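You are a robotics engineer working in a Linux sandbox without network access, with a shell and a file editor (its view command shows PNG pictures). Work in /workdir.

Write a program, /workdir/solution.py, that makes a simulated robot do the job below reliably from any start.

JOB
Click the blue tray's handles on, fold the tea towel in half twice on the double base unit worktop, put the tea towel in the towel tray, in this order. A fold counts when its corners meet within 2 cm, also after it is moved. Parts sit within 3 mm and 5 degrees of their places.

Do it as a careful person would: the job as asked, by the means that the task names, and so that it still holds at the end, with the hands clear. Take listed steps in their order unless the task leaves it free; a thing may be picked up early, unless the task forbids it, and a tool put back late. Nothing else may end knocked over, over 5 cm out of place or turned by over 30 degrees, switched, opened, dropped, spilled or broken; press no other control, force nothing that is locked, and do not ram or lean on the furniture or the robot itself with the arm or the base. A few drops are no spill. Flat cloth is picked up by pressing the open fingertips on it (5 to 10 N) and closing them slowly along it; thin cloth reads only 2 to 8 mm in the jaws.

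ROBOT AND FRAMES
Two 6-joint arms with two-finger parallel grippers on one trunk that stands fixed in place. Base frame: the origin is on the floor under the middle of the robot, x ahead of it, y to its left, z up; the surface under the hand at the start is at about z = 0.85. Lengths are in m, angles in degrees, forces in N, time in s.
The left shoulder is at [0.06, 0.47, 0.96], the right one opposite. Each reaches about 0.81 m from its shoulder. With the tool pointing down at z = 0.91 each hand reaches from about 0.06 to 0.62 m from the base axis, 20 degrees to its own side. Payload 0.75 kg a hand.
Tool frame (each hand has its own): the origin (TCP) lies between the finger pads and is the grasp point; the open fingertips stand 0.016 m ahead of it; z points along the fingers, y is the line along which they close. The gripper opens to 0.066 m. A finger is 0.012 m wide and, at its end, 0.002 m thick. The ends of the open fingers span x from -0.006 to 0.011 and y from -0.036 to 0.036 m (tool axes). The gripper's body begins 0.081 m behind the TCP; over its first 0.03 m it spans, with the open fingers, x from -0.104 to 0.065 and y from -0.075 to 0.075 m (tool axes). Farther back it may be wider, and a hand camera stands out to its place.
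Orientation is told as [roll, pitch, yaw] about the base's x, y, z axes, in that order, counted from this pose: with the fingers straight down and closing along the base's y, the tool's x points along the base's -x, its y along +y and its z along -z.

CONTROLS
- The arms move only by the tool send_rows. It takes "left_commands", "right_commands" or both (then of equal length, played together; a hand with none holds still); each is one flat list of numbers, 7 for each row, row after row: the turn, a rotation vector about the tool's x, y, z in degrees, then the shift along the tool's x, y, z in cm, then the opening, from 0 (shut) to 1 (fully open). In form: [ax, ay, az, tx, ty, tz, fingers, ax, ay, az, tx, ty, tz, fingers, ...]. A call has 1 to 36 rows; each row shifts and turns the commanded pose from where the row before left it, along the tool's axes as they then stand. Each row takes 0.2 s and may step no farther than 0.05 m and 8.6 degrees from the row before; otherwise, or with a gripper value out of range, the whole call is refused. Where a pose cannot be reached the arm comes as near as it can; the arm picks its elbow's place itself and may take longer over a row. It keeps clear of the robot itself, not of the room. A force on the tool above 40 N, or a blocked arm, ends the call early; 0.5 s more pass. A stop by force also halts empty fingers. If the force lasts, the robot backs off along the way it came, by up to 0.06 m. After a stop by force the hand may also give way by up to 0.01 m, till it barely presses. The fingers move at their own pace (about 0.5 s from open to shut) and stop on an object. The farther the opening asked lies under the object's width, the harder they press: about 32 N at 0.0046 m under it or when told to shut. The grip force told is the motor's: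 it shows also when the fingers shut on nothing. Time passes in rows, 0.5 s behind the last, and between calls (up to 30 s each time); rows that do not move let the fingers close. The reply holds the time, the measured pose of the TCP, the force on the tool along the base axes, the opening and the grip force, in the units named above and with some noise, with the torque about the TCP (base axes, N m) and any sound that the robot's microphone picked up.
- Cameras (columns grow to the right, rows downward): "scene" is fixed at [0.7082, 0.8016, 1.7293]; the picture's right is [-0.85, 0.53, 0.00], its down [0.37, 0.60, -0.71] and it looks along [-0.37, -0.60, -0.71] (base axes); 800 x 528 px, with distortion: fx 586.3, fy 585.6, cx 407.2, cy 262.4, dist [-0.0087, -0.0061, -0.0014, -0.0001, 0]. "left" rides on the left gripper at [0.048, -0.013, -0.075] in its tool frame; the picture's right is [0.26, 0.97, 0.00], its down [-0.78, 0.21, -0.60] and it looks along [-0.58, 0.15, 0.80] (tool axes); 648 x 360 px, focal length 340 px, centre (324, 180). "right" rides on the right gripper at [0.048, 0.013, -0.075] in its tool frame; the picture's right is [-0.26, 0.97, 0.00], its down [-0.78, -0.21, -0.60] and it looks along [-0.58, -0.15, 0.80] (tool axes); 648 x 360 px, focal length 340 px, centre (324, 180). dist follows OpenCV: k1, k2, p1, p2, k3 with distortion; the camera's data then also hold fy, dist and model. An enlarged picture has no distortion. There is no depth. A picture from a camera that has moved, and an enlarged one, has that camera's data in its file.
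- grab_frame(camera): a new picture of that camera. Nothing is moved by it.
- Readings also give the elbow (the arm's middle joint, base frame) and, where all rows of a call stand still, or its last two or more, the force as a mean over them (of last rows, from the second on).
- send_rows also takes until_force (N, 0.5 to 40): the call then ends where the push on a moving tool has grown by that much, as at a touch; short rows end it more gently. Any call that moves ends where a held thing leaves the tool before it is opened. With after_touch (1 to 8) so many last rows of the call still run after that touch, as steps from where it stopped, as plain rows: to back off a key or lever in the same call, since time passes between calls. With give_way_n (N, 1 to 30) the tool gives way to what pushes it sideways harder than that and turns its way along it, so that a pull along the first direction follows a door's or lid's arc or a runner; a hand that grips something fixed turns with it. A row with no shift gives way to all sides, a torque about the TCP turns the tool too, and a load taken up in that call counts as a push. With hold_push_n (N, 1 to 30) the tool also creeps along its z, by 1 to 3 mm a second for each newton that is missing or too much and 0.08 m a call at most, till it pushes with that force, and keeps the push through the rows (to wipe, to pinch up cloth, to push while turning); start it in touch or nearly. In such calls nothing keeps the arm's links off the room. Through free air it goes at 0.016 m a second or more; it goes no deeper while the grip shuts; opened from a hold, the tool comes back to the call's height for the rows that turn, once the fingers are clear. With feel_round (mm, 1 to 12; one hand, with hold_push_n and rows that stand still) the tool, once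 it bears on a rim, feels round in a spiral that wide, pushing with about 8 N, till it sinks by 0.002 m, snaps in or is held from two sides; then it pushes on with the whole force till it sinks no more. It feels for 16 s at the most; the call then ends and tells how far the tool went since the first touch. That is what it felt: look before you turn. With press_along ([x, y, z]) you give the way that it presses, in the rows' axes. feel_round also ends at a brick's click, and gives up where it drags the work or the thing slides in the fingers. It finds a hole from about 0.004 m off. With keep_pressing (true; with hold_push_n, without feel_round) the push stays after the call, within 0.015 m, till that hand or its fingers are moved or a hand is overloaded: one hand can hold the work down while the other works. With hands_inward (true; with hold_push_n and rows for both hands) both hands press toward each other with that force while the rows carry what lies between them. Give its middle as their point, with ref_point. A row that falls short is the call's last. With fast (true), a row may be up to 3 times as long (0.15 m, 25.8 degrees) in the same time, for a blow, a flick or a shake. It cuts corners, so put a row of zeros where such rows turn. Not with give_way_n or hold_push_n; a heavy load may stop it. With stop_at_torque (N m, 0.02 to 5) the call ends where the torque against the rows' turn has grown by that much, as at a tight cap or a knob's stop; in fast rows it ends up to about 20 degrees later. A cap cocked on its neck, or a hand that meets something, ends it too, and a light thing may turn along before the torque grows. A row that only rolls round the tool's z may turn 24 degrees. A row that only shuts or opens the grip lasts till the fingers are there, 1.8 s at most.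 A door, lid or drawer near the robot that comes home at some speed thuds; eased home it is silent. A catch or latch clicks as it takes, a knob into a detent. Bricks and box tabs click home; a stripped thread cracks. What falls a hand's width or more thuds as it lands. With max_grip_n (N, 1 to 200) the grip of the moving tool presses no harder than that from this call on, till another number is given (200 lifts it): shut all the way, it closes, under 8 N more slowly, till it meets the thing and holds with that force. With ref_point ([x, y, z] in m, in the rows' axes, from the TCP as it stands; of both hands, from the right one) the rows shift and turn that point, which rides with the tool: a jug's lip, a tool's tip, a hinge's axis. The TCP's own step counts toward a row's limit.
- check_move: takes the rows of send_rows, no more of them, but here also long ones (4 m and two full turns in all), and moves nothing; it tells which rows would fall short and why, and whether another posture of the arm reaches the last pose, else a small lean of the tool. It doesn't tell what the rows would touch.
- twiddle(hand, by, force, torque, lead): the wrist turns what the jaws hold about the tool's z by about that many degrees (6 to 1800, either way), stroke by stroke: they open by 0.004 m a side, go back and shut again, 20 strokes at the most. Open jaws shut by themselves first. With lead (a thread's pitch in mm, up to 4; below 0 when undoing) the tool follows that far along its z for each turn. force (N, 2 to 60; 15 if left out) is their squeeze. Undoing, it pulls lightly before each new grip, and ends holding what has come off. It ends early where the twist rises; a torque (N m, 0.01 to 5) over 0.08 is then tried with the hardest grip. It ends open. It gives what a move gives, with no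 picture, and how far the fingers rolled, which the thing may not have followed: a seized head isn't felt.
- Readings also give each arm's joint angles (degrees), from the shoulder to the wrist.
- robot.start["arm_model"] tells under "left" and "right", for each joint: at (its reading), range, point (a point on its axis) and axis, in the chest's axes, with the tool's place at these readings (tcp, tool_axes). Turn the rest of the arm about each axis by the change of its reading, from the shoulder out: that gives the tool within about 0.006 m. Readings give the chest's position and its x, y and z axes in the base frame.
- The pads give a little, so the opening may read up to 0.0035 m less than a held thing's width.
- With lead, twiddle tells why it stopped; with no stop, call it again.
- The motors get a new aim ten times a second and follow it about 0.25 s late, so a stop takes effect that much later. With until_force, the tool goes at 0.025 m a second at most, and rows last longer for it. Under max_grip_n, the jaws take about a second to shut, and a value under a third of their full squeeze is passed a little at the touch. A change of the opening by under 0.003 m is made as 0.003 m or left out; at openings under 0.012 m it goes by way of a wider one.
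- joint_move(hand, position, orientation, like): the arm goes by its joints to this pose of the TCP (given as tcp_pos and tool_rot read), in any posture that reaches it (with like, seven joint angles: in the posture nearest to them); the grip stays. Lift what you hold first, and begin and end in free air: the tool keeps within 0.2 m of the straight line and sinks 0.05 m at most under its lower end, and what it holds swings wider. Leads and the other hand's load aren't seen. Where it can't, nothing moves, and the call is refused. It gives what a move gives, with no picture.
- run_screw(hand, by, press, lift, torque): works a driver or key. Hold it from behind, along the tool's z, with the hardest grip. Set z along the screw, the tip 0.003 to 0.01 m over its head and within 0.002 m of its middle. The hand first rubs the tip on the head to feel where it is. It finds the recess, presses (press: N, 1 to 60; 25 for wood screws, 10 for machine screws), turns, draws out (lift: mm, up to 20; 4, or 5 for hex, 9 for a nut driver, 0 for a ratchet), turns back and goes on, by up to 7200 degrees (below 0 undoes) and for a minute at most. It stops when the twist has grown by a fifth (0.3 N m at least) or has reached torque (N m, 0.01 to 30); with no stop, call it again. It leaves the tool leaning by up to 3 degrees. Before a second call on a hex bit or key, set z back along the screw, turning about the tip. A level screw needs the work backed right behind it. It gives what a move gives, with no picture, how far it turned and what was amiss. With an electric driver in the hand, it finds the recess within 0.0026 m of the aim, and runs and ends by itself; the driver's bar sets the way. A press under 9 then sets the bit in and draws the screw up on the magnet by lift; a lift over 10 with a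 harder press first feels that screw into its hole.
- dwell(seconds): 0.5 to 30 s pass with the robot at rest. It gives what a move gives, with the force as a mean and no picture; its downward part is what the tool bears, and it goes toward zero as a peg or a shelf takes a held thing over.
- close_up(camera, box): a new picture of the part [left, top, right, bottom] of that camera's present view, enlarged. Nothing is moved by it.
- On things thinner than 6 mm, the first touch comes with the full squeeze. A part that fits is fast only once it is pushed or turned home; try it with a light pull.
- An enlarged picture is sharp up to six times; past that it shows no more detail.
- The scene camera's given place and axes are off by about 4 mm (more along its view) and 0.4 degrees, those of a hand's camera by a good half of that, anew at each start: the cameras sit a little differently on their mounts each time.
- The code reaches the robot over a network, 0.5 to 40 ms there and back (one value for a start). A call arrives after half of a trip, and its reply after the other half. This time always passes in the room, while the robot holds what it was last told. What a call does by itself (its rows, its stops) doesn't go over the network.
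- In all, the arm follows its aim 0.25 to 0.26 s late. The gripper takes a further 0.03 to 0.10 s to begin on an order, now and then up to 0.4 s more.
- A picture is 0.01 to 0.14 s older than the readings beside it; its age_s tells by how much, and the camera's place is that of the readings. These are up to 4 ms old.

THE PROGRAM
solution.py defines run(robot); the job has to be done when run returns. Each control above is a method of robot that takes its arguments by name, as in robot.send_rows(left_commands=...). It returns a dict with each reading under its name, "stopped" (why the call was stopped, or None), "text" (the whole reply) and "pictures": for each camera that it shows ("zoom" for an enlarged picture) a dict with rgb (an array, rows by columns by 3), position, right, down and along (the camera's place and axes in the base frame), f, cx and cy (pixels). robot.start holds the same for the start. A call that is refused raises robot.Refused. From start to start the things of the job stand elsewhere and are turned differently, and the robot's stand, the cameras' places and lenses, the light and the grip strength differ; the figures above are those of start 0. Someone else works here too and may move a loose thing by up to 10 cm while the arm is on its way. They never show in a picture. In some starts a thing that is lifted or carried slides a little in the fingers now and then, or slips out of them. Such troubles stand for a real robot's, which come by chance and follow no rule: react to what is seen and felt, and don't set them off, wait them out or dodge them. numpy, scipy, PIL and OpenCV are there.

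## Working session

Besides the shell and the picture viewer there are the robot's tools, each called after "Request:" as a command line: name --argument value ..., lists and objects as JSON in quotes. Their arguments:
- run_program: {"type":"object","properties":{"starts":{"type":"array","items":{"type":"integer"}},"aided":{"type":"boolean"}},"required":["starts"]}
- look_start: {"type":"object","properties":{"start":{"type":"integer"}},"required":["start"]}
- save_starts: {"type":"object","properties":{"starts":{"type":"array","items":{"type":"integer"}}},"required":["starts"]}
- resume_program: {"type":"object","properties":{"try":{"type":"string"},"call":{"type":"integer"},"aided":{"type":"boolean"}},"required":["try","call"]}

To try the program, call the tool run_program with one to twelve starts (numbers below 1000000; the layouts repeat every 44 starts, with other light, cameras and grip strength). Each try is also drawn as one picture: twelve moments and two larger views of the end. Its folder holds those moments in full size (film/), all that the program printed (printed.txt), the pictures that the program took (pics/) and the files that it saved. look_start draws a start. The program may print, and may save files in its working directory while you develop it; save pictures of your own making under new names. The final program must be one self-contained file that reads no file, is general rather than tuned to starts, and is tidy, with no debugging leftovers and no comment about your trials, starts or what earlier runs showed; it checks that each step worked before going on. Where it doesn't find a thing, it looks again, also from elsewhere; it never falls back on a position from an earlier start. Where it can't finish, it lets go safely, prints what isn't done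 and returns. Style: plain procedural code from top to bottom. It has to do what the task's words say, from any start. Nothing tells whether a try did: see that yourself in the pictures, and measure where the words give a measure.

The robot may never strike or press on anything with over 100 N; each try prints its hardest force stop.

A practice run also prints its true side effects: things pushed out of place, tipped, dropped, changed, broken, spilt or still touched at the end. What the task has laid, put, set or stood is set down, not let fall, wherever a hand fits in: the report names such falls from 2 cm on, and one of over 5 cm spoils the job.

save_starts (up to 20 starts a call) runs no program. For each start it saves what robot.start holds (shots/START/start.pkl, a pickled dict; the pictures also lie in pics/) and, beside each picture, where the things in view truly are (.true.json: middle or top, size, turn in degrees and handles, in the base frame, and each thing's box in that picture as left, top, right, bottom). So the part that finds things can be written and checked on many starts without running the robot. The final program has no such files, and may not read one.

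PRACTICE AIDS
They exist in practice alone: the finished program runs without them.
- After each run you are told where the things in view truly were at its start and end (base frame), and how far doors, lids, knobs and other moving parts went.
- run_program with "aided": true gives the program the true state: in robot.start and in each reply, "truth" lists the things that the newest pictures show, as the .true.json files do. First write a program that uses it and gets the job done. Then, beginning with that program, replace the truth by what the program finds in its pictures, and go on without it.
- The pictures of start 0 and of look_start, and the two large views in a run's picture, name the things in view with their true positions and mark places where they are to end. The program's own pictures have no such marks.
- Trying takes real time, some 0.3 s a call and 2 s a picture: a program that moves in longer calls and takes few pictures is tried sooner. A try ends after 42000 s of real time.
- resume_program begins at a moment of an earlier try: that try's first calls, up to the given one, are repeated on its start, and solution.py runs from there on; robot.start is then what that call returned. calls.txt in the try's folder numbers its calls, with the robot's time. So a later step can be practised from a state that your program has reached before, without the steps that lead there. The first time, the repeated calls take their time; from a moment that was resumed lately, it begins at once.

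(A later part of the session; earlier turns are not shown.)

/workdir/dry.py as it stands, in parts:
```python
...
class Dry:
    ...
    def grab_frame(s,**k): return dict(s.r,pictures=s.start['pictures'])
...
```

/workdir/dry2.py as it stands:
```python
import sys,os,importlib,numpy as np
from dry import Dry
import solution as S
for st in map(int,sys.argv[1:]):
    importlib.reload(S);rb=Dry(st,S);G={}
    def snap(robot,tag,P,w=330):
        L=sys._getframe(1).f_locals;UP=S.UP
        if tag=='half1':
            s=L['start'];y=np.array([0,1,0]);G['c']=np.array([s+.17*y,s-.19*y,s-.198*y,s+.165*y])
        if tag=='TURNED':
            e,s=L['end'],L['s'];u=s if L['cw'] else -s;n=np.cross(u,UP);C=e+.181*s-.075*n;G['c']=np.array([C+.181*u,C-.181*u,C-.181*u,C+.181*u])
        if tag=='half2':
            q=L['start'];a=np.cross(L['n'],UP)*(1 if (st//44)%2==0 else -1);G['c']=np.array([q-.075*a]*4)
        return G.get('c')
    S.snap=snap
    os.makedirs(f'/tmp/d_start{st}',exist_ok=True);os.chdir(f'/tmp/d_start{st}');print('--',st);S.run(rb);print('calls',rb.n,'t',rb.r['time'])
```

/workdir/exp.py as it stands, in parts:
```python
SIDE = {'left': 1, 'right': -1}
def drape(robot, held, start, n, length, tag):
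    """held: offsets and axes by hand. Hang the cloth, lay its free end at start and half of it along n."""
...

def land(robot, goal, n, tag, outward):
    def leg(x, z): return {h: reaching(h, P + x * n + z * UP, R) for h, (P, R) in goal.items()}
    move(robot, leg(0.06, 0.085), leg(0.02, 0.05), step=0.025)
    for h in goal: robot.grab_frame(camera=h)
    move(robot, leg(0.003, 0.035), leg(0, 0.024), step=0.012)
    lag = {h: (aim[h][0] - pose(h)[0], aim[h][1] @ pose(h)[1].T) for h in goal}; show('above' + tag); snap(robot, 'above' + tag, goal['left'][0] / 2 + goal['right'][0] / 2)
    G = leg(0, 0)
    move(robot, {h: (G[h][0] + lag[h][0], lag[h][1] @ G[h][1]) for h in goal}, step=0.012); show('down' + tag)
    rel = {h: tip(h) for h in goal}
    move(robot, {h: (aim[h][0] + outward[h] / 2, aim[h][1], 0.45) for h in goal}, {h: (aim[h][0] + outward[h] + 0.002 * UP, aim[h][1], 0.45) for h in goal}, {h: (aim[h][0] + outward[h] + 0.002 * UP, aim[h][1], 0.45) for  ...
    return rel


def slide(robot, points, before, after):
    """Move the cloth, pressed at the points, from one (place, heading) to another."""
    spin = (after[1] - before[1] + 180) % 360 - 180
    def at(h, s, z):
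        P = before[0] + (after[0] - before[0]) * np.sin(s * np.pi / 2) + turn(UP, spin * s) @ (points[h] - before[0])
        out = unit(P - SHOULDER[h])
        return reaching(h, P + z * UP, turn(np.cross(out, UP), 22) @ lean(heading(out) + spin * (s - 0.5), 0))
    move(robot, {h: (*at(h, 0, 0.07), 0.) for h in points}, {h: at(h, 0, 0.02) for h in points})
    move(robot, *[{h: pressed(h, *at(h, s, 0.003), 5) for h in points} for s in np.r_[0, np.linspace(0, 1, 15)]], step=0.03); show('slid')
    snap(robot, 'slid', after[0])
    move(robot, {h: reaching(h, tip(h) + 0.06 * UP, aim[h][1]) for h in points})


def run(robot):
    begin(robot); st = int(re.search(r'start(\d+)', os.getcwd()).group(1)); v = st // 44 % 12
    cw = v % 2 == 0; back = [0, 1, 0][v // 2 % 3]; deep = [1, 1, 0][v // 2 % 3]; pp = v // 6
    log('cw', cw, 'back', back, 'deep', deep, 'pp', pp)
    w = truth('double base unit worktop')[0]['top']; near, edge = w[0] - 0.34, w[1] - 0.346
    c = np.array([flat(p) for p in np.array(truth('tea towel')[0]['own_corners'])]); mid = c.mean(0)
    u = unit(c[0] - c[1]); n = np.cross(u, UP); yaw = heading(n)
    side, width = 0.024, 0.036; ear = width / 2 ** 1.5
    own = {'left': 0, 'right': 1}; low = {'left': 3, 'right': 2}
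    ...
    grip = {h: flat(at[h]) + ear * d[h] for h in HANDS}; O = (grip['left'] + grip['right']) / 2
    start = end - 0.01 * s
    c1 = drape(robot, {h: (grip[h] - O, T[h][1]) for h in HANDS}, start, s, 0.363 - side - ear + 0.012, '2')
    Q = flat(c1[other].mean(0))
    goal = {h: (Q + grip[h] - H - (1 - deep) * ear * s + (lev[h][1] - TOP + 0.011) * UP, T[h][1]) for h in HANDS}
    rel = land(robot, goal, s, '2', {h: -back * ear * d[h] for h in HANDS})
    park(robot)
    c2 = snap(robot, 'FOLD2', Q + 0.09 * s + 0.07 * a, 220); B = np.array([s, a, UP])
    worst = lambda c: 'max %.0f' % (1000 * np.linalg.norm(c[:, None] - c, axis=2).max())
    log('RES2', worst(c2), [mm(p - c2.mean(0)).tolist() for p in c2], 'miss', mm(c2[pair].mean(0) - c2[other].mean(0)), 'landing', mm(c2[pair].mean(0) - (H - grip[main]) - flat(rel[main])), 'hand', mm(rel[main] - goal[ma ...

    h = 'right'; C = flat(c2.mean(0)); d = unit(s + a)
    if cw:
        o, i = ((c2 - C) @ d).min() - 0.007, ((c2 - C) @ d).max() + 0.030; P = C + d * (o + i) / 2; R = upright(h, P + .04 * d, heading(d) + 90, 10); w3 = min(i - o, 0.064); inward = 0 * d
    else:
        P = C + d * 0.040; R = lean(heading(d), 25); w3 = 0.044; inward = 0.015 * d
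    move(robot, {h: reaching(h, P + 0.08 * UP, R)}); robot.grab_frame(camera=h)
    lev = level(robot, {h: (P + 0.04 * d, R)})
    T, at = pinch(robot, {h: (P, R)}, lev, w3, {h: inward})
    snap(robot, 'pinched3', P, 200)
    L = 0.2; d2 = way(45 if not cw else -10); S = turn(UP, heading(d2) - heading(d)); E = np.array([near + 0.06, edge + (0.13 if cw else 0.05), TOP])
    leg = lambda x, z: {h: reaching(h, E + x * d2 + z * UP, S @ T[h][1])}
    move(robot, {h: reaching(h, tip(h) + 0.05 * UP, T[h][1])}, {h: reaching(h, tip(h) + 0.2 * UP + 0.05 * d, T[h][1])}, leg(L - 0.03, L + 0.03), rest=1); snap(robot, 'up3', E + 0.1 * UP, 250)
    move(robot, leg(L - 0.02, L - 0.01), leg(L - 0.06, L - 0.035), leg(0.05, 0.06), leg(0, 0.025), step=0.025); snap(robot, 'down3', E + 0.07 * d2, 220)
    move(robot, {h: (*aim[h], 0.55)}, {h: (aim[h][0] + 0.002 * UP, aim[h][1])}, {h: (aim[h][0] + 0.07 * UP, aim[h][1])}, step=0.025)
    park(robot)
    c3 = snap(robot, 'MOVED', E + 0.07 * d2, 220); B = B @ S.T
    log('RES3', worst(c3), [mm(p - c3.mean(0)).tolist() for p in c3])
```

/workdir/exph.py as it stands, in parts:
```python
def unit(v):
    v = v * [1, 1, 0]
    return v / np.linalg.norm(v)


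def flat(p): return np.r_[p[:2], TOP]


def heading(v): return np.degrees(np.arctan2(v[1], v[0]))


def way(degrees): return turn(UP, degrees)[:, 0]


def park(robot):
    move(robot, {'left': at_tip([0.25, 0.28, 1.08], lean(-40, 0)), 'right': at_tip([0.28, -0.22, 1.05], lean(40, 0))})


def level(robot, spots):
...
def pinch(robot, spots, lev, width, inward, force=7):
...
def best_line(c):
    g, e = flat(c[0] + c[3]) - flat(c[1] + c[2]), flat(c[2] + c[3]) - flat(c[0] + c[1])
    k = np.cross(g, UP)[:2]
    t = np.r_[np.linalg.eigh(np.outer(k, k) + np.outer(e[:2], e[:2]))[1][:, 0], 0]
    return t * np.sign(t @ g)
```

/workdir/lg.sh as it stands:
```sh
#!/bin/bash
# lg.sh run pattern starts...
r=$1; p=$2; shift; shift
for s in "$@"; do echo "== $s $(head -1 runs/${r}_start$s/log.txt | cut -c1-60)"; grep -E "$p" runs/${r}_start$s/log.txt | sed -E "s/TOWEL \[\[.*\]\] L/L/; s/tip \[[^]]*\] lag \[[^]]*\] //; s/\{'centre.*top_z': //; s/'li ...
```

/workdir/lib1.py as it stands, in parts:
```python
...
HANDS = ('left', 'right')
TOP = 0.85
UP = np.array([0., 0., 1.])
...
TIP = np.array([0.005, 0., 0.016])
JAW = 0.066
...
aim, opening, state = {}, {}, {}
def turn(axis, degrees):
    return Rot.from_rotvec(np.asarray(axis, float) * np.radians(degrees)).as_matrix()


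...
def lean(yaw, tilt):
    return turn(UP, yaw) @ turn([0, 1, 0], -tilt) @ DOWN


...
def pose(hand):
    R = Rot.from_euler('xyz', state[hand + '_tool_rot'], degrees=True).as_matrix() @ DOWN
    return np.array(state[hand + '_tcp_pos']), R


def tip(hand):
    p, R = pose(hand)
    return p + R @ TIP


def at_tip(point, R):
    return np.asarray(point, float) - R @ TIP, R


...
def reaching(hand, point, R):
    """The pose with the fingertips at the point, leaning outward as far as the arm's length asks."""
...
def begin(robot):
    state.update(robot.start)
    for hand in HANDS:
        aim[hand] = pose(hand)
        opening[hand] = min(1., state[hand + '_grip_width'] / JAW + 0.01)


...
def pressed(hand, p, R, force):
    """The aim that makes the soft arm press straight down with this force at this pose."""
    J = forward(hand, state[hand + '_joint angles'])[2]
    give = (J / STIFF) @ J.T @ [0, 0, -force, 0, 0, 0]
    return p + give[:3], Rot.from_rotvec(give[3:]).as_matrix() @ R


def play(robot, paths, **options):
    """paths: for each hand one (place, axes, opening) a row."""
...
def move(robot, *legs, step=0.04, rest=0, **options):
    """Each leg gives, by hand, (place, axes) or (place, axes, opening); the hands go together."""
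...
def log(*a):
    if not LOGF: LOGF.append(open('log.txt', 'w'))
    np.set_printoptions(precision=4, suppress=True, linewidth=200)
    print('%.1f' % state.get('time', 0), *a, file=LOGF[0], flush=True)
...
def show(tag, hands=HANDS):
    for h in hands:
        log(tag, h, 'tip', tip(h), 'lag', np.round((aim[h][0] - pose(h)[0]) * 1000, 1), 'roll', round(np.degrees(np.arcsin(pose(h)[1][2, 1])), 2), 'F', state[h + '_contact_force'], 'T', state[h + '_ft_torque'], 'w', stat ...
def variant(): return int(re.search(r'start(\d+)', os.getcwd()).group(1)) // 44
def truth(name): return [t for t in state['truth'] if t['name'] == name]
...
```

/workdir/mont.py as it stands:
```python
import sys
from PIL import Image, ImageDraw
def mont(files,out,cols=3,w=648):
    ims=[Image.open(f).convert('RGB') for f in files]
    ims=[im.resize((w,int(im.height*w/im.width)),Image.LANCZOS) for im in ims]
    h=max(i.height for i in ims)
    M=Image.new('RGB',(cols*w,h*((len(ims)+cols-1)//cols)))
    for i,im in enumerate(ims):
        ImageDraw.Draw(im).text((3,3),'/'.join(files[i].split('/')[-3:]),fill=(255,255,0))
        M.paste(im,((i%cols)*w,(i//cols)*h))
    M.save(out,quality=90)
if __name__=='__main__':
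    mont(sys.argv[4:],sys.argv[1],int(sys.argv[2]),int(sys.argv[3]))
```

```bash
cd /workdir; W=210 ./lg.sh 016 "RES1|RES turned|RES2" 0 58 121 151 202 261 271 324 363 425 444 493 | sed -E 's/ +/ /g; s/\[ /[/g'; grep -c RESYNC runs/016_*/log.txt | tr '\n' ' '
```

```text
== 0 0.0 cw True back 0 deep 1 pp 0
25.6 RES1 left miss [0 -2 13] aimed [-8 10 0] landing [7 -8 16] hand [1 -3 7] low moved [-1 1 0] low at [12 187 3] press [1 -2 2]
25.6 RES1 right miss [29 11 3] aimed [8 10 0] landing [21 0 5] hand [1 1 7] low moved [1 0 0] low at [-5 -177 2] press [0 -1 7]
35.3 RES turned [0 -1 13] [28 9 3] heading 39 len 337 centre err [-1 6 7]
64.1 RES2 max 49 [[9, -20, -7], [6, 27, 7], [-3, -2, 8], [-12, -5, -9]] miss [3 25 16] landing [6 11 21] hand [-1 2 0] low moved [2 -12 1] low at [-17 -24 0] press [1 -2 2]
== 58 0.0 cw False back 0 deep 1 pp 0
28.2 RES1 left miss [84 63 -43] aimed [-8 10 0] landing [90 -30 -36] hand [-1 0 0] low moved [1 3 -2] low at [86 75 9] press [-1 0 3]
28.2 RES1 right miss [10 213 -49] aimed [8 9 0] landing [5 290 -47] hand [1 -3 31] low moved [0 0 0] low at [78 -120 2] press [-1 1 0]
36.4 RES turned [56 88 -43] [-66 202 -49] heading 135 len 131 centre err [98 299 -19]
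63.2 RES2 max 278 [[-109, 28, -17], [-36, -33, -28], [166, 33, 21], [-21, -28, 26]] miss [-130 0 8] landing [-130 0 -15] hand [-1 0 -5] low moved [0 0 0] low at [-84 139 0] press [116 -38 80]
== 121 0.0 cw True back 1 deep 1 pp 0
24.3 RES1 left miss [8 7 9] aimed [-8 9 0] landing [15 -3 12] hand [0 0 3] low moved [0 1 0] low at [15 175 3] press [0 1 2]
24.3 RES1 right miss [19 27 19] aimed [8 10 0] landing [12 19 22] hand [1 0 5] low moved [2 0 0] low at [-1 -184 3] press [-1 1 2]
34.4 RES turned [8 8 10] [19 29 20] heading 38 len 338 centre err [1 -1 11]
60.3 RES2 max 33 [[9, -12, -3], [12, 10, 12], [-12, 10, -5], [-9, -8, -5]] miss [0 20 8] landing [-5 11 15] hand [1 -1 2] low moved [-4 -9 -1] low at [15 -44 0] press [2 -1 4]
== 151 0.0 cw False back 1 deep 1 pp 0
24.5 RES1 left miss [8 6 9] aimed [-8 9 0] landing [16 -2 13] hand [-1 -1 7] low moved [0 0 0] low at [5 190 4] press [0 -1 3]
24.5 RES1 right miss [23 16 3] aimed [8 10 0] landing [14 4 5] hand [1 2 8] low moved [0 0 0] low at [-11 -174 2] press [0 0 4]
34.8 RES turned [9 7 9] [23 16 3] heading 170 len 357 centre err [-4 5 6]
60.7 RES2 max 68 [[-6, 9, 5], [32, -20, -3], [-31, 6, -1], [5, 5, -2]] miss [-1 14 3] landing [-1 13 5] hand [0 0 8] low moved [0 -1 0] low at [9 -61 0] press [0 0 5]
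== 202 0.0 cw True back 0 deep 0 pp 0
24.3 RES1 left miss [-13 6 6] aimed [-7 9 0] landing [7 -1 8] hand [1 -2 5] low moved [1 0 -1] low at [17 175 3] press [0 0 4]
24.3 RES1 right miss [5 13 7] aimed [8 9 0] landing [9 3 10] hand [1 0 4] low moved [0 -1 0] low at [2 -188 3] press [-1 -2 3]
33.8 RES turned [-12 4 6] [7 10 3] heading 40 len 336 centre err [-1 1 5]
60.0 RES2 max 115 [[1, -53, -11], [-22, 2, 16], [61, 43, 6], [-41, 8, -11]] miss [40 45 22] landing [53 33 23] hand [1 1 2] low moved [1 -11 0] low at [9 30 0] press [-1 0 9]
== 261 0.0 cw False back 0 deep 0 pp 0
28.4 RES1 left miss [10 44 -43] aimed [-8 10 0] landing [38 -27 -41] hand [-2 0 -1] low moved [9 17 -11] low at [88 101 13] press [-2 1 3]
28.4 RES1 right miss [-41 198 -58] aimed [9 10 0] landing [-35 266 -56] hand [2 0 15] low moved [0 0 0] low at [79 -107 2] press [0 -1 -2]
36.9 RES turned [-3 45 -43] [-96 178 -58] heading 137 len 154 centre err [81 304 -23]
68.0 RES2 max 274 [[-100, -1, -18], [-12, -48, -33], [166, 48, 25], [-54, 1, 25]] miss [-154 0 8] landing [-141 -1 -19] hand [-1 1 -1] low moved [0 0 0] low at [-75 117 0] press [3 -2 38]
== 271 0.0 cw True back 0 deep 1 pp 1
25.1 RES1 left miss [11 14 14] aimed [-8 9 0] landing [19 0 15] hand [0 0 3] low moved [0 0 0] low at [24 173 1] press [-1 0 2]
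25.1 RES1 right miss [37 17 1] aimed [8 10 0] landing [12 8 4] hand [1 0 4] low moved [-15 -2 0] low at [8 -183 3] press [0 0 4]
35.6 RES turned [7 16 14] [23 30 -1] heading 48 len 332 centre err [0 -17 16]
63.2 RES2 max 50 [[4, -2, -12], [17, 21, 11], [-4, -12, 12], [-17, -8, -12]] miss [13 9 24] landing [10 8 25] hand [0 2 1] low moved [-3 1 0] low at [48 -119 0] press [0 -1 4]
== 324 0.0 cw False back 0 deep 1 pp 1
25.7 RES1 left miss [8 9 8] aimed [-8 10 0] landing [15 2 11] hand [0 -2 4] low moved [-1 0 0] low at [10 192 3] press [-1 0 2]
25.7 RES1 right miss [20 11 4] aimed [8 9 0] landing [12 2 7] hand [1 0 8] low moved [1 0 0] low at [-6 -172 3] press [2 -3 2]
36.4 RES turned [-1 6 6] [23 1 4] heading 155 len 247 centre err [-45 37 5]
63.7 RES2 max 74 [[-1, 6, 4], [28, 1, -4], [-46, -9, -3], [19, 2, 4]] miss [18 9 8] landing [15 9 9] hand [1 1 -1] low moved [-2 2 -1] low at [37 -37 0] press [2 0 5]
== 363 0.0 cw True back 1 deep 1 pp 1
24.1 RES1 left miss [3 10 12] aimed [-8 11 0] landing [11 -3 15] hand [1 -1 8] low moved [1 0 0] low at [10 166 3] press [-1 -1 2]
24.1 RES1 right miss [24 24 20] aimed [9 10 0] landing [15 15 23] hand [1 2 9] low moved [0 0 0] low at [-7 -191 3] press [-1 1 6]
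34.2 RES turned [3 9 12] [25 21 22] heading 45 len 353 centre err [5 -9 11]
60.9 RES2 max 28 [[-4, -4, 5], [10, 11, 5], [0, 0, -1], [-5, -8, -9]] miss [10 12 4] landing [8 -1 17] hand [1 1 1] low moved [-1 -12 -1] low at [21 -40 0] press [-2 1 6]
== 425 0.0 cw False back 1 deep 1 pp 1
24.7 RES1 left miss [0 4 5] aimed [-8 10 0] landing [10 -6 9] hand [1 -1 5] low moved [2 1 1] low at [17 159 3] press [0 0 2]
24.7 RES1 right miss [21 13 2] aimed [8 10 0] landing [11 5 5] hand [1 0 3] low moved [0 -1 0] low at [1 -201 3] press [0 0 3]
34.5 RES turned [0 5 5] [21 13 2] heading 167 len 349 centre err [-8 5 5]
61.0 RES2 max 91 [[6, -5, 2], [38, -22, -1], [-47, 8, 1], [3, 19, 0]] miss [9 14 1] landing [1 5 3] hand [1 0 1] low moved [-6 -9 0] low at [43 -24 0] press [2 0 4]
== 444 0.0 cw True back 0 deep 0 pp 1
27.2 RES1 left miss [-6 87 -26] aimed [-8 10 0] landing [16 2 -16] hand [0 -1 -1] low moved [4 5 -3] low at [68 83 13] press [-1 1 4]
27.2 RES1 right miss [36 241 -47] aimed [8 10 0] landing [43 313 -45] hand [1 0 8] low moved [0 0 0] low at [59 -118 2] press [-1 1 2]
42.1 RES turned [-2 83 -13] [15 274 -2] heading 92 len 111 centre err [-79 51 6]
69.5 RES2 max 289 [[97, -1, -3], [82, 7, -5], [-192, -7, -3], [13, 1, 10]] miss [-110 0 -7] landing [-104 20 2] hand [7 -20 65] low moved [0 0 0] low at [216 -3 0] press [1 -2 42]
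== 493 0.0 cw False back 0 deep 0 pp 1
25.1 RES1 left miss [-9 8 8] aimed [-7 10 0] landing [11 0 11] hand [0 -2 5] low moved [1 0 0] low at [18 161 3] press [0 0 0]
25.1 RES1 right miss [2 22 2] aimed [8 8 0] landing [7 13 6] hand [1 0 8] low moved [0 0 1] low at [3 -202 3] press [0 2 2]
35.2 RES turned [-12 3 8] [11 19 5] heading 156 len 229 centre err [-38 33 7]
63.3 RES2 max 90 [[-9, 10, 12], [43, 10, -9], [-32, -41, -8], [-1, 21, 5]] miss [-10 31 17] landing [7 17 19] hand [1 0 1] low moved [5 -15 -2] low at [53 27 0] press [0 2 2]
runs/016_start0/log.txt:0 runs/016_start121/log.txt:0 runs/016_start151/log.txt:0 runs/016_start202/log.txt:0 runs/016_start261/log.txt:21 runs/016_start271/log.txt:0 runs/016_start324/log.txt:0 runs/016_start363/log.txt:0 runs/016_start425/log.txt:0 runs/016_start444/log.txt:25 runs/016_start493/log.txt:0 runs/016_start58/log.txt:39 
```

```bash
cd /workdir; ls runs/016_start363/pics | grep png | tr '\n' ' '; f=$(ls runs/016_start363/pics/*zoom.png); python3 mont.py v/m.jpg 4 480 $f; grep -E "press|shut" runs/016_start{58,261,444}/log.txt | head -12 | cut -c1-220;  grep -E "shut" runs/016_start{58,261,444}/log.txt | cut -c1-220 | awk '$1~/:1[0-9]\./'
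```

```text
000_left.png 000_right.png 000_scene.png 002_left.png 003_right.png 011_left.png 012_right.png 015_zoom.png 017_zoom.png 020_zoom.png 022_left.png 023_right.png 025_zoom.png 030_zoom.png 034_zoom.png 037_zoom.png 040_left.png 041_right.png 046_zoom.png 050_left.png 051_right.png 053_zoom.png 056_zoom.png 058_zoom.png 061_left.png 062_right.png 064_zoom.png 069_zoom.png 071_right.png 079_right.png 082_zoom.png 084_zoom.png 087_zoom.png 090_zoom.png runs/016_start58/log.txt:9.4 press left tip [0.3033 0.2996 0.8534] lag [-1.6  6.5 -7.5] roll 0.1 F [-0.8, -0.1, 11.6] T [-0.13, 0.23, -0.02] w 0.036 0.3 
runs/016_start58/log.txt:9.4 press right tip [ 0.3242 -0.0145  0.8495] lag [ -0.8  -9.4 -16.2] roll -3.07 F [-0.4, 1.5, 12.7] T [-0.27, -0.06, -0.07] w 0.036 0.1 
runs/016_start58/log.txt:10.9 shut left tip [0.3159 0.2903 0.8536] lag [-0.7  4.  -7.6] roll 0.1 F [-3.5, 1.8, 14.7] T [-0.01, 0.02, 0.04] w 0.0026 7.2 
runs/016_start58/log.txt:10.9 shut right tip [ 0.3384 -0.0055  0.8489] lag [ -3.2  -5.  -15.6] roll -3.35 F [-1.0, -5.3, 11.2] T [-0.02, 0.03, 0.05] w 0.0 5.4 
runs/016_start58/log.txt:28.2 RES1 left miss [ 84  63 -43] aimed [-8 10  0] landing [ 90 -30 -36] hand [-1  0  0] low moved [ 1  3 -2] low at [86 75  9] press [-1  0  3]
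runs/016_start58/log.txt:28.2 RES1 right miss [ 10 213 -49] aimed [8 9 0] landing [  5 290 -47] hand [ 1 -3 31] low moved [0 0 0] low at [  78 -120    2] press [-1  1  0]
runs/016_start58/log.txt:43.7 press right tip [0.3372 0.2027 0.9298] lag [0. 0. 0.] roll 16.7 F [0.4, -2.9, 0.9] T [0.08, 0.01, -0.03] w 0.0357 0.1 right hand out of reach, approached as far as the arm can: row 1 (row 1:
runs/016_start58/log.txt:43.7 press left tip [0.3389 0.3623 0.9305] lag [0. 0. 0.] roll -4.83 F [-4.5, -1.5, 3.8] T [0.47, -0.09, 0.17] w 0.0362 0.0 right hand out of reach, approached as far as the arm can: row 1 (row 1
runs/016_start58/log.txt:45.2 shut right tip [0.3366 0.2051 0.9353] lag [0. 0. 0.] roll 17.34 F [-0.6, -3.5, 0.9] T [0.01, 0.02, -0.04] w 0.0 8.5 right hand out of reach, approached as far as the arm can: row 2 (row 2: t
runs/016_start58/log.txt:45.2 shut left tip [0.3466 0.3559 0.9303] lag [0. 0. 0.] roll -4.69 F [-3.8, 0.8, 1.8] T [0.12, -0.06, 0.0] w 0.0 2.4 right hand out of reach, approached as far as the arm can: row 2 (row 2: the 
runs/016_start58/log.txt:63.2 RES2 max 278 [[-109, 28, -17], [-36, -33, -28], [166, 33, 21], [-21, -28, 26]] miss [-130    0    8] landing [-130    0  -15] hand [-1  0 -5] low moved [0 0 0] low at [-84 139   0] press [11
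runs/016_start58/log.txt:72.7 press right tip [0.335  0.2574 0.9178] lag [0. 0. 0.] roll 49.5 F [-0.1, 3.7, -1.5] T [-0.09, 0.02, 0.02] w 0.0444 0.0 right hand out of reach, approached as far as the arm can: row 1 (row 1
runs/016_start58/log.txt:10.9 shut left tip [0.3159 0.2903 0.8536] lag [-0.7  4.  -7.6] roll 0.1 F [-3.5, 1.8, 14.7] T [-0.01, 0.02, 0.04] w 0.0026 7.2 
runs/016_start58/log.txt:10.9 shut right tip [ 0.3384 -0.0055  0.8489] lag [ -3.2  -5.  -15.6] roll -3.35 F [-1.0, -5.3, 11.2] T [-0.02, 0.03, 0.05] w 0.0 5.4 
runs/016_start261/log.txt:11.4 shut left tip [0.3901 0.243  0.8526] lag [ -0.3   1.7 -10.6] roll -1.98 F [-5.8, 3.2, 11.8] T [-0.06, -0.04, -0.05] w 0.0023 24.6 
runs/016_start261/log.txt:11.4 shut right tip [ 0.407  -0.051   0.8475] lag [ -6.4  -2.5 -12.8] roll -1.81 F [-2.7, -2.6, 10.5] T [-0.09, 0.01, 0.01] w 0.0 7.3 
runs/016_start444/log.txt:11.2 shut left tip [0.2974 0.2408 0.8543] lag [  1.2   4.4 -10.2] roll -1.19 F [-3.2, 2.8, 14.7] T [-0.04, -0.04, 0.05] w 0.0132 1.4 
runs/016_start444/log.txt:11.2 shut right tip [ 0.3185 -0.0518  0.8511] lag [ -3.1  -4.1 -11.9] roll -1.9 F [-3.3, -3.5, 11.0] T [-0.03, 0.05, -0.03] w 0.0 2.0 
```

View /workdir/v/m.jpg

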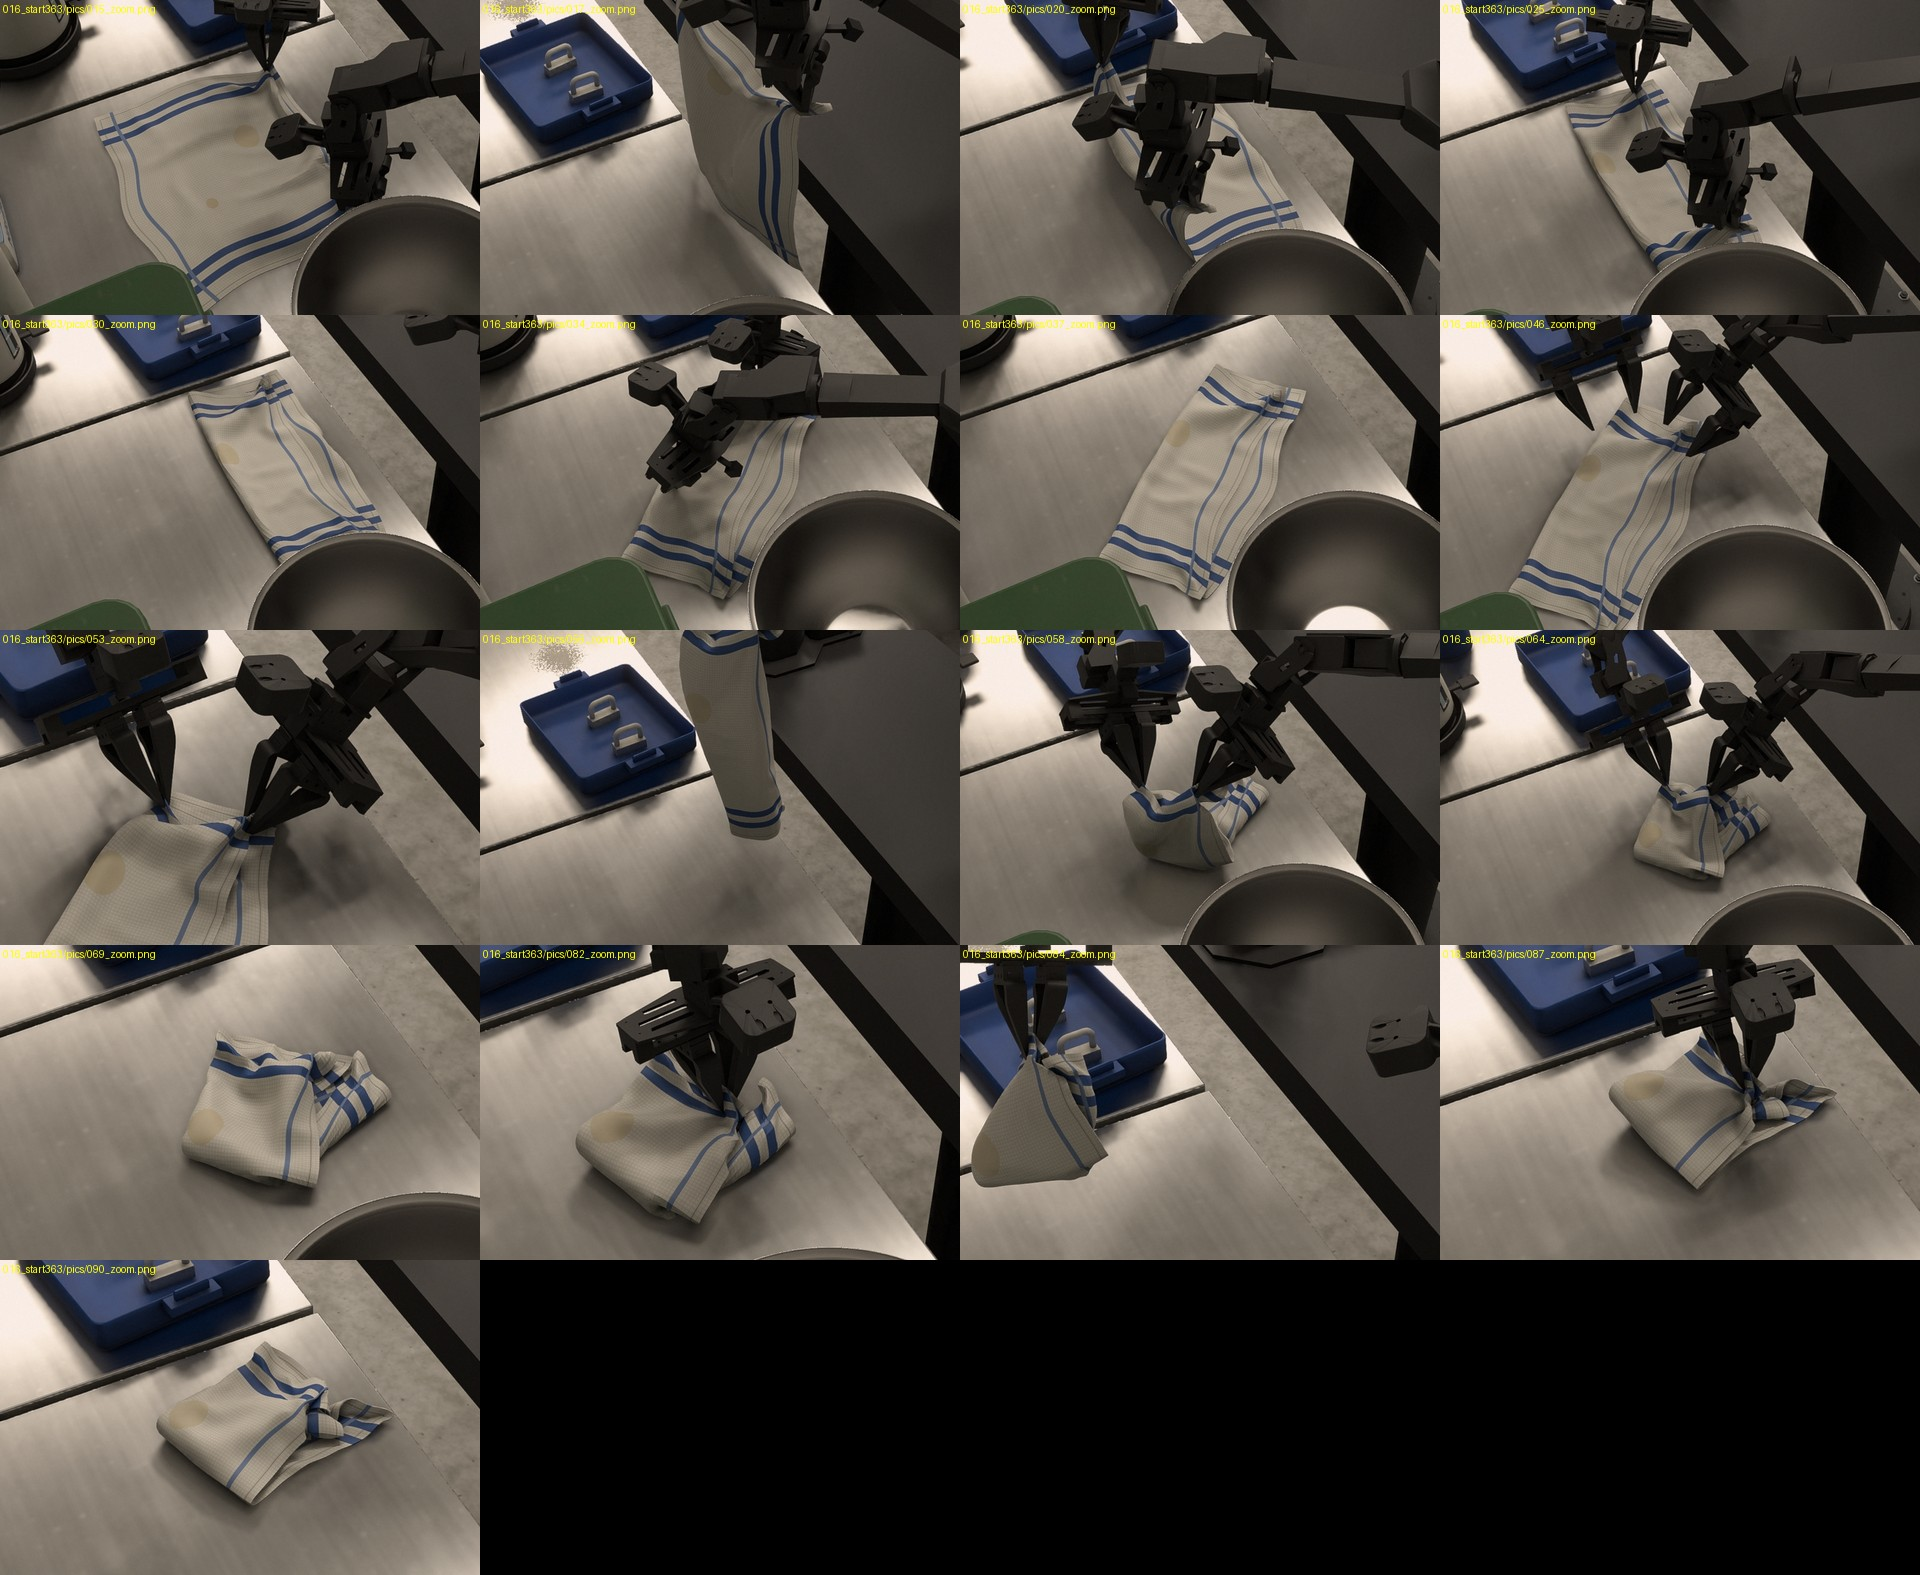

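```bash
cd /workdir; cp exp.py exp016.py; python3 - <<'E'
s=open('exp016.py').read()
head=s[:s.index('def run(robot)')]
head=head.replace("def land(robot, goal, n, tag, outward):","def land(robot, goal, n, tag, width, force):")
a=head.index("    move(robot, {h: (aim[h][0] + outward"); b=head.index("    return rel")
head=head[:a]+"""    move(robot, {h: pressed(h, aim[h][0] - 0.005 * UP, aim[h][1], force) for h in goal}, step=0.012); show('spread' + tag)
    rel = {h: tip(h) for h in goal}
    play(robot, {h: [(*aim[h], w / JAW) for w in (0.013, 0.013, 0.02, 0.028, 0.036, width, width)] for h in goal})
    move(robot, {h: (aim[h][0] + 0.06 * UP, aim[h][1]) for h in goal}, step=0.025)
"""+head[b:]
a=head.index("    move(robot, *[{h: pressed"); b=head.index("    snap(robot, 'slid'")
head=head[:a]+"""    move(robot, {h: pressed(h, *at(h, 0, 0.003), 4) for h in points}, step=0.015)
    off = {h: flat(tip(h)) - flat(points[h]) for h in points}
    count = int(max(np.linalg.norm(at(h, 1, 0)[0] - at(h, 0, 0)[0]) for h in points) / 0.015) + 3
    move(robot, *[{h: pressed(h, *at(h, s, 0.003), 4) for h in points} for s in np.linspace(0, 1, count)[1:]], step=0.03); show('slid')
    for _ in range(2):
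        e = {h: flat(at(h, 1, 0)[0] + at(h, 1, 0)[1] @ TIP + turn(UP, spin) @ off[h]) - flat(tip(h)) for h in points}
        if max(np.linalg.norm(x) for x in e.values()) > 0.002: move(robot, {h: (aim[h][0] + e[h], aim[h][1]) for h in points})
"""+head[b:]
open('exp.py','w').write(head+'''
worst = lambda c: 'max %.0f' % (1000 * np.linalg.norm(c[:, None] - c, axis=2).max())
X, Y = np.eye(3)[:2]
mm = lambda x: np.round(np.asarray(x) * 1000).astype(int).tolist()


def pleat(robot, near, edge, c, v):
    outer, inner, force, width = [(0.008, 0.042, 3, 0.046), (0.008, 0.042, 6, 0.056), (0.012, 0.052, 3, 0.056)][v % 3]
    log('PLEAT', outer, inner, force, width)
    mid = c.mean(0); u = unit(c[0] - c[1]); n = np.cross(u, UP); yaw = heading(n); m_ = (outer + inner) / 2
    own = {'left': 0, 'right': 1}; low = {'left': 3, 'right': 2}
    spots = {h: (c[own[h]] + (m_ + 0.003) * n - 0.016 * SIDE[h] * u, lean(yaw - 90 * SIDE[h], -5 if h == 'left' else 12)) for h in HANDS}
    move(robot, {h: reaching(h, P + 0.16 * UP, R) for h, (P, R) in spots.items()}, {h: reaching(h, P + 0.08 * UP, R) for h, (P, R) in spots.items()})
    lev = level(robot, {h: (P + 0.025 * n - 0.02 * SIDE[h] * u, R) for h, (P, R) in spots.items()})
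    T, at = pinch(robot, spots, lev, inner - outer, {h: 0 * n for h in HANDS})
    snap(robot, 'pinched', mid)
    grip = {h: flat(at[h]) + 0.001 * -SIDE[h] * u for h in HANDS}; O = (grip['left'] + grip['right']) / 2
    start = np.array([near + 0.035, edge + 0.012 + 0.181 + 0.017, TOP]); S = turn(UP, 0 - yaw)
    c1 = drape(robot, {h: (S @ (grip[h] - O), S @ T[h][1]) for h in HANDS}, start, S @ n, 0.301 - inner + 0.012, '1')
    t = best_line(c); m = c - 2 * np.outer((c - mid) @ np.cross(t, UP), np.cross(t, UP))
    Q = [flat(c1[3]), flat(c1[2])]; S = turn(UP, heading(Q[0] - Q[1]) - heading(m[3] - m[2]))
    put = lambda p: S @ (p - (m[2] + m[3]) / 2) + (Q[0] + Q[1]) / 2
    goal = {h: (put(grip[h]) + (lev[h][1] - TOP + 0.008) * UP, S @ T[h][1]) for h in HANDS}
    rel = land(robot, goal, S @ n, '1', width, force)
    park(robot)
    c2 = snap(robot, 'FOLD1', mid - 0.07 * n)
    for h in HANDS:
        log('RES1', h, 'miss', mm(c2[own[h]] - c2[low[h]]), 'landing', mm(c2[own[h]] - S @ (c[own[h]] - grip[h]) - flat(rel[h])), 'hand', mm(rel[h] - goal[h][0]), 'low moved', mm(c2[low[h]] - c1[low[h]]))
    Rp, Lp = flat((c2[1] + c2[2]) / 2), flat((c2[0] + c2[3]) / 2); u = unit(Lp - Rp); n = np.cross(u, UP); C = (Rp + Lp) / 2 + 0.075 * n
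    sigma = 20; end = np.array([near + 0.06, max(-0.01, edge + 0.105), TOP]); s = way(sigma)
    slide(robot, {'left': C + 0.08 * u + 0.035 * n, 'right': C - 0.12 * u - 0.02 * n}, (C, heading(u)), (end + 0.181 * s, sigma))
    park(robot)
    c = snap(robot, 'TURNED', end + 0.18 * s)
    u = unit(c[0] + c[3] - c[1] - c[2]); n = np.cross(u, UP); pair, other = [1, 2], [0, 3]
    H, G = flat(c[pair].mean(0)), flat(c[other].mean(0)); s = u; a = n; yaw = heading(s)
    spots = {'left': (H + (m_ + 0.004) * s + 0.018 * a, lean(yaw - 90, 32)), 'right': (H + (m_ - 0.004) * s + 0.132 * a, lean(yaw + 90, 34))}
    move(robot, {h: reaching(h, P + 0.07 * UP, R) for h, (P, R) in spots.items()})
    lev = level(robot, {h: (P + 0.025 * s, R) for h, (P, R) in spots.items()})
    T, at = pinch(robot, spots, lev, inner - outer, {h: 0 * s for h in HANDS})
    snap(robot, 'pinched2', H + 0.05 * a, 200)
    grip = {h: flat(at[h]) for h in HANDS}; O = (grip['left'] + grip['right']) / 2
    start = end - 0.01 * s
    c1 = drape(robot, {h: (grip[h] - O, T[h][1]) for h in HANDS}, start, s, 0.363 - inner + 0.012, '2')
    Q = flat(c1[other].mean(0))
    goal = {h: (Q + grip[h] - H + (lev[h][1] - TOP + 0.011) * UP, T[h][1]) for h in HANDS}
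    rel = land(robot, goal, s, '2', width, force)
    park(robot)
    c2 = snap(robot, 'FOLD2', Q + 0.09 * s + 0.07 * a, 220)
    log('RES2', worst(c2), mm(c2 - c2.mean(0)), 'miss', mm(c2[pair].mean(0) - c2[other].mean(0)), 'landing', mm(c2[pair].mean(0) - (H - grip['left']) - flat(rel['left'])), 'low moved', mm((c2 - c1)[other].mean(0)), 'low at', mm(Q - start))


def scoop(robot, points, tilt, roll, tag):
    """points: where the lower fingertip takes the overhanging tab."""
    R = {h: turn(Y, -roll) @ lean(-90 * SIDE[h], tilt[h]) for h in points}; jaw = turn(Y, -roll) @ X
    def at(x, z, w): return {h: (*at_tip(P + x * X + z * UP + jaw * w / 2, R[h]), w / JAW) for h, P in points.items()}
    move(robot, at(-0.035, 0.07, JAW), at(-0.035, 0.02, JAW), at(-0.035, -0.022, JAW), at(-0.002, -0.026, JAW), step=0.025); show('under' + tag)
    for h in points: robot.grab_frame(camera=h)
    move(robot, at(-0.002, -0.008, JAW), step=0.01)
    lag = {h: aim[h][0] - pose(h)[0] for h in points}
    ws = [0.066, 0.066, 0.058, 0.05, 0.042, 0.034, 0.026, 0.019, 0.013, 0.013, 0.013]
    paths = {h: [(at(0, 0.003, w)[h][0] + lag[h], R[h], w0 / JAW) for w, w0 in zip(ws[1:], ws)] for h in points}
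    play(robot, paths); show('narrow' + tag)
    for h in points: robot.grab_frame(camera=h)
    play(robot, {h: [(*aim[h], 0.)] * 3 for h in points}, max_grip_n=25); show('shut' + tag)
    for h in points: robot.grab_frame(camera=h)
    return {h: tip(h) for h in points}


def carry(robot, goal, tilt, roll, back, wipe, tag):
    start = {h: flat(tip(h)) for h in goal}; half = np.mean([np.linalg.norm(flat(goal[h]) - start[h]) for h in goal]) / 2
    def leg(s, z, r, w=0.): return {h: (*reaching(h, start[h] + s * (flat(goal[h]) - start[h]) + z * UP, turn(Y, -r) @ lean(-90 * SIDE[h], tilt[h])), w) for h in goal}
    move(robot, leg(0.04, 0.025, roll * .8), leg(0.2, 0.47 * half, roll / 2), leg(0.4, 0.85 * half, roll / 4), leg(0.5, 0.92 * half, 0), step=0.025); snap(robot, 'top' + tag, start['left'] / 2 + goal['right'] / 2)
    move(robot, leg(0.62, 0.84 * half, 0), leg(0.8, 0.5 * half, back / 2), leg(0.93, 0.035, back), leg(0.965, 0.025, back), step=0.02); show('above' + tag)
    lag = {h: aim[h][0] - pose(h)[0] for h in goal}; G = leg(1, goal['left'][2] - TOP, back)
    move(robot, {h: (G[h][0] + lag[h], G[h][1]) for h in goal}, step=0.012); show('down' + tag); c = snap(robot, 'down' + tag, goal['left'] / 2 + goal['right'] / 2)
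    rel = {h: tip(h) for h in goal}
    move(robot, {h: (aim[h][0] + 0.004 * X, aim[h][1], 0.25) for h in goal}, {h: (aim[h][0] + 0.01 * X, aim[h][1], 0.25) for h in goal}, {h: reaching(h, tip(h) + (0.012 + wipe) * X + 0.002 * UP, aim[h][1]) for h in goal}, {h: reaching(h, tip(h) + (0.012 + wipe) * X + 0.06 * UP, aim[h][1]) for h in goal}, step=0.02)
    return rel


def edge_fold(robot, near, edge, c, v):
    over, roll, back, wipe = [(0.02, 35, 0, 0.025), (0.026, 35, 0, 0.0), (0.02, 45, -10, 0.025)][v % 3]
    log('EDGE', over, roll, back, wipe)
    u = unit(c[0] - c[1]); n = np.cross(u, UP); N = (c[0] + c[1]) / 2
    slide(robot, {'left': c[0] + 0.055 * n - 0.06 * u, 'right': c[1] + 0.055 * n + 0.05 * u}, (N, heading(u)), (np.array([near - over, edge + 0.2, TOP]), 90))
    move(robot, {h: reaching(h, tip(h) + 0.04 * UP - 0.03 * X, aim[h][1]) for h in HANDS})
    c0 = snap(robot, 'overhang', N); log('RES over', mm(c0[:2, 0] - near), mm(c0[:2, 2] - TOP))
    flatc = (c - (c[2] + c[3]) / 2) @ turn(UP, heading(c0[3] - c0[2]) - heading(c[3] - c[2])).T + flat((c0[2] + c0[3]) / 2); c = flatc; mid = c.mean(0)
    own = {'left': 0, 'right': 1}; low = {'left': 3, 'right': 2}; tilt = {'left': 0, 'right': 22}
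    pts = {h: np.array([near - 0.005, c[own[h]][1] - 0.013 * SIDE[h], TOP]) for h in HANDS}
    at = scoop(robot, pts, tilt, roll, '1'); snap(robot, 'scooped', N)
    t = best_line(c); k = np.cross(t, UP); mirror = lambda p: p - 2 * ((p - mid) @ k) * k
    goal = {h: mirror(pts[h]) + 0.009 * UP for h in HANDS}
    rel = carry(robot, goal, tilt, roll, back, wipe, '1')
    park(robot)
    c2 = snap(robot, 'FOLD1', mid + 0.07 * n)
    for h in HANDS:
        log('RES1', h, 'miss', mm(c2[own[h]] - c2[low[h]]), 'landing', mm(c2[own[h]] - mirror(c[own[h]]) - flat(rel[h]) + flat(goal[h])), 'hand', mm(rel[h] - goal[h]), 'low moved', mm(c2[low[h]] - c0[low[h]]))
    Rp, Lp = flat((c2[1] + c2[2]) / 2), flat((c2[0] + c2[3]) / 2); u = unit(Lp - Rp); n = np.cross(u, UP); C = (Rp + Lp) / 2 - 0.075 * n
    end = np.array([near - over - 0.002, max(0, edge + 0.1), TOP])
    slide(robot, {'left': C + 0.09 * u + 0.03 * n, 'right': C - 0.125 * u - 0.03 * n}, (C, heading(u)), (end + 0.181 * X, 0))
    move(robot, {h: reaching(h, tip(h) + 0.04 * UP + 0.08 * SIDE[h] * Y, aim[h][1]) for h in HANDS})
    c = snap(robot, 'TURNED', end + 0.18 * X); pair, other = [1, 2], [0, 3]
    log('RES turned', mm(c[1:3, 0] - near), mm(c[1:3, 2] - TOP), mm(c[0] - c[3]), mm(c[1] - c[2]))
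    H, G = flat(c[pair].mean(0)), flat(c[other].mean(0)); s = unit(G - H); H = G - 0.362 * s; mid = (G + H) / 2; mirror = lambda p: p - 2 * ((p - mid) @ s) * s
    pts = {'right': np.array([near - 0.005, H[1] + 0.017, TOP]), 'left': np.array([near - 0.005, H[1] + 0.135, TOP])}; tilt = {h: 32 for h in HANDS}
    move(robot, {h: at_tip(pts[h] + 0.1 * UP + 0.04 * SIDE[h] * Y, lean(-90 * SIDE[h], 32)) for h in HANDS})
    at = scoop(robot, pts, tilt, roll, '2'); snap(robot, 'scooped2', H, 220)
    goal = {h: mirror(pts[h]) + 0.013 * UP for h in HANDS}
    rel = carry(robot, goal, tilt, roll, 0, wipe, '2')
    park(robot)
    c2 = snap(robot, 'FOLD2', G - 0.09 * s + 0.07 * Y, 220)
    log('RES2', worst(c2), mm(c2 - c2.mean(0)), 'miss', mm(c2[pair].mean(0) - c2[other].mean(0)), 'hand', mm(rel['right'] - goal['right']), 'low moved', mm((c2 - c)[other].mean(0)))


def run(robot):
    begin(robot); v = variant() % 6
    w = truth('double base unit worktop')[0]['top']; near, edge = w[0] - 0.34, w[1] - 0.346
    c = np.array([flat(p) for p in np.array(truth('tea towel')[0]['own_corners'])])
    (pleat if v < 3 else edge_fold)(robot, near, edge, c, v)
''')
s=open('dry2.py').read()
a=s.index("        if tag=='half1'");b=s.index("        return G.get")
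s=s[:a]+"""        y=np.array([0,1,0]);x=np.array([1,0,0])
        if tag=='half1':
            s=L['start'];G['c']=np.array([s+.17*y,s-.19*y,s-.198*y,s+.165*y])
        if tag=='overhang':
            s=np.array([L['near']-.02,L['edge']+.2,.85]);G['c']=np.array([s+.18*y,s-.18*y,s-.198*y+.3*x,s+.165*y+.3*x])
        if tag=='FOLD1' and 'over' in L: G['c']=G['c'][[3,2,2,3]]
        if tag=='TURNED':
            e=L['end'];u=L['s'] if 's' in L else x;n=np.cross(u,UP);C=e+.181*u+.075*n*(1 if 'over' in L else -1);G['c']=np.array([C+.181*u,C-.181*u,C-.181*u,C+.181*u])
        if tag=='half2':
            q=L['start'];a=np.cross(L['n'],UP);G['c']=np.array([q-.075*a]*4)
"""+s[b:]
open('dry2.py','w').write(s)
E
cat lib1.py exph.py exp.py > solution.py; python3 dry2.py 0 47 109 132 179 241 147 182 228 2>&1 | awk '/UNREACH|SING/{k=$1" "$3" "$4; if(k==p) next; p=k} {print}' | cut -c1-150
```

```text
-- 0
calls 40 t 64.0
-- 47
calls 40 t 64.4
-- 109
calls 40 t 63.60000000000001
-- 132
calls 30 t 55.8
-- 179
calls 30 t 54.60000000000001
-- 241
calls 30 t 56.599999999999994
-- 147
calls 30 t 56.199999999999996
-- 182
calls 30 t 54.20000000000001
-- 228
calls 30 t 56.599999999999994
```

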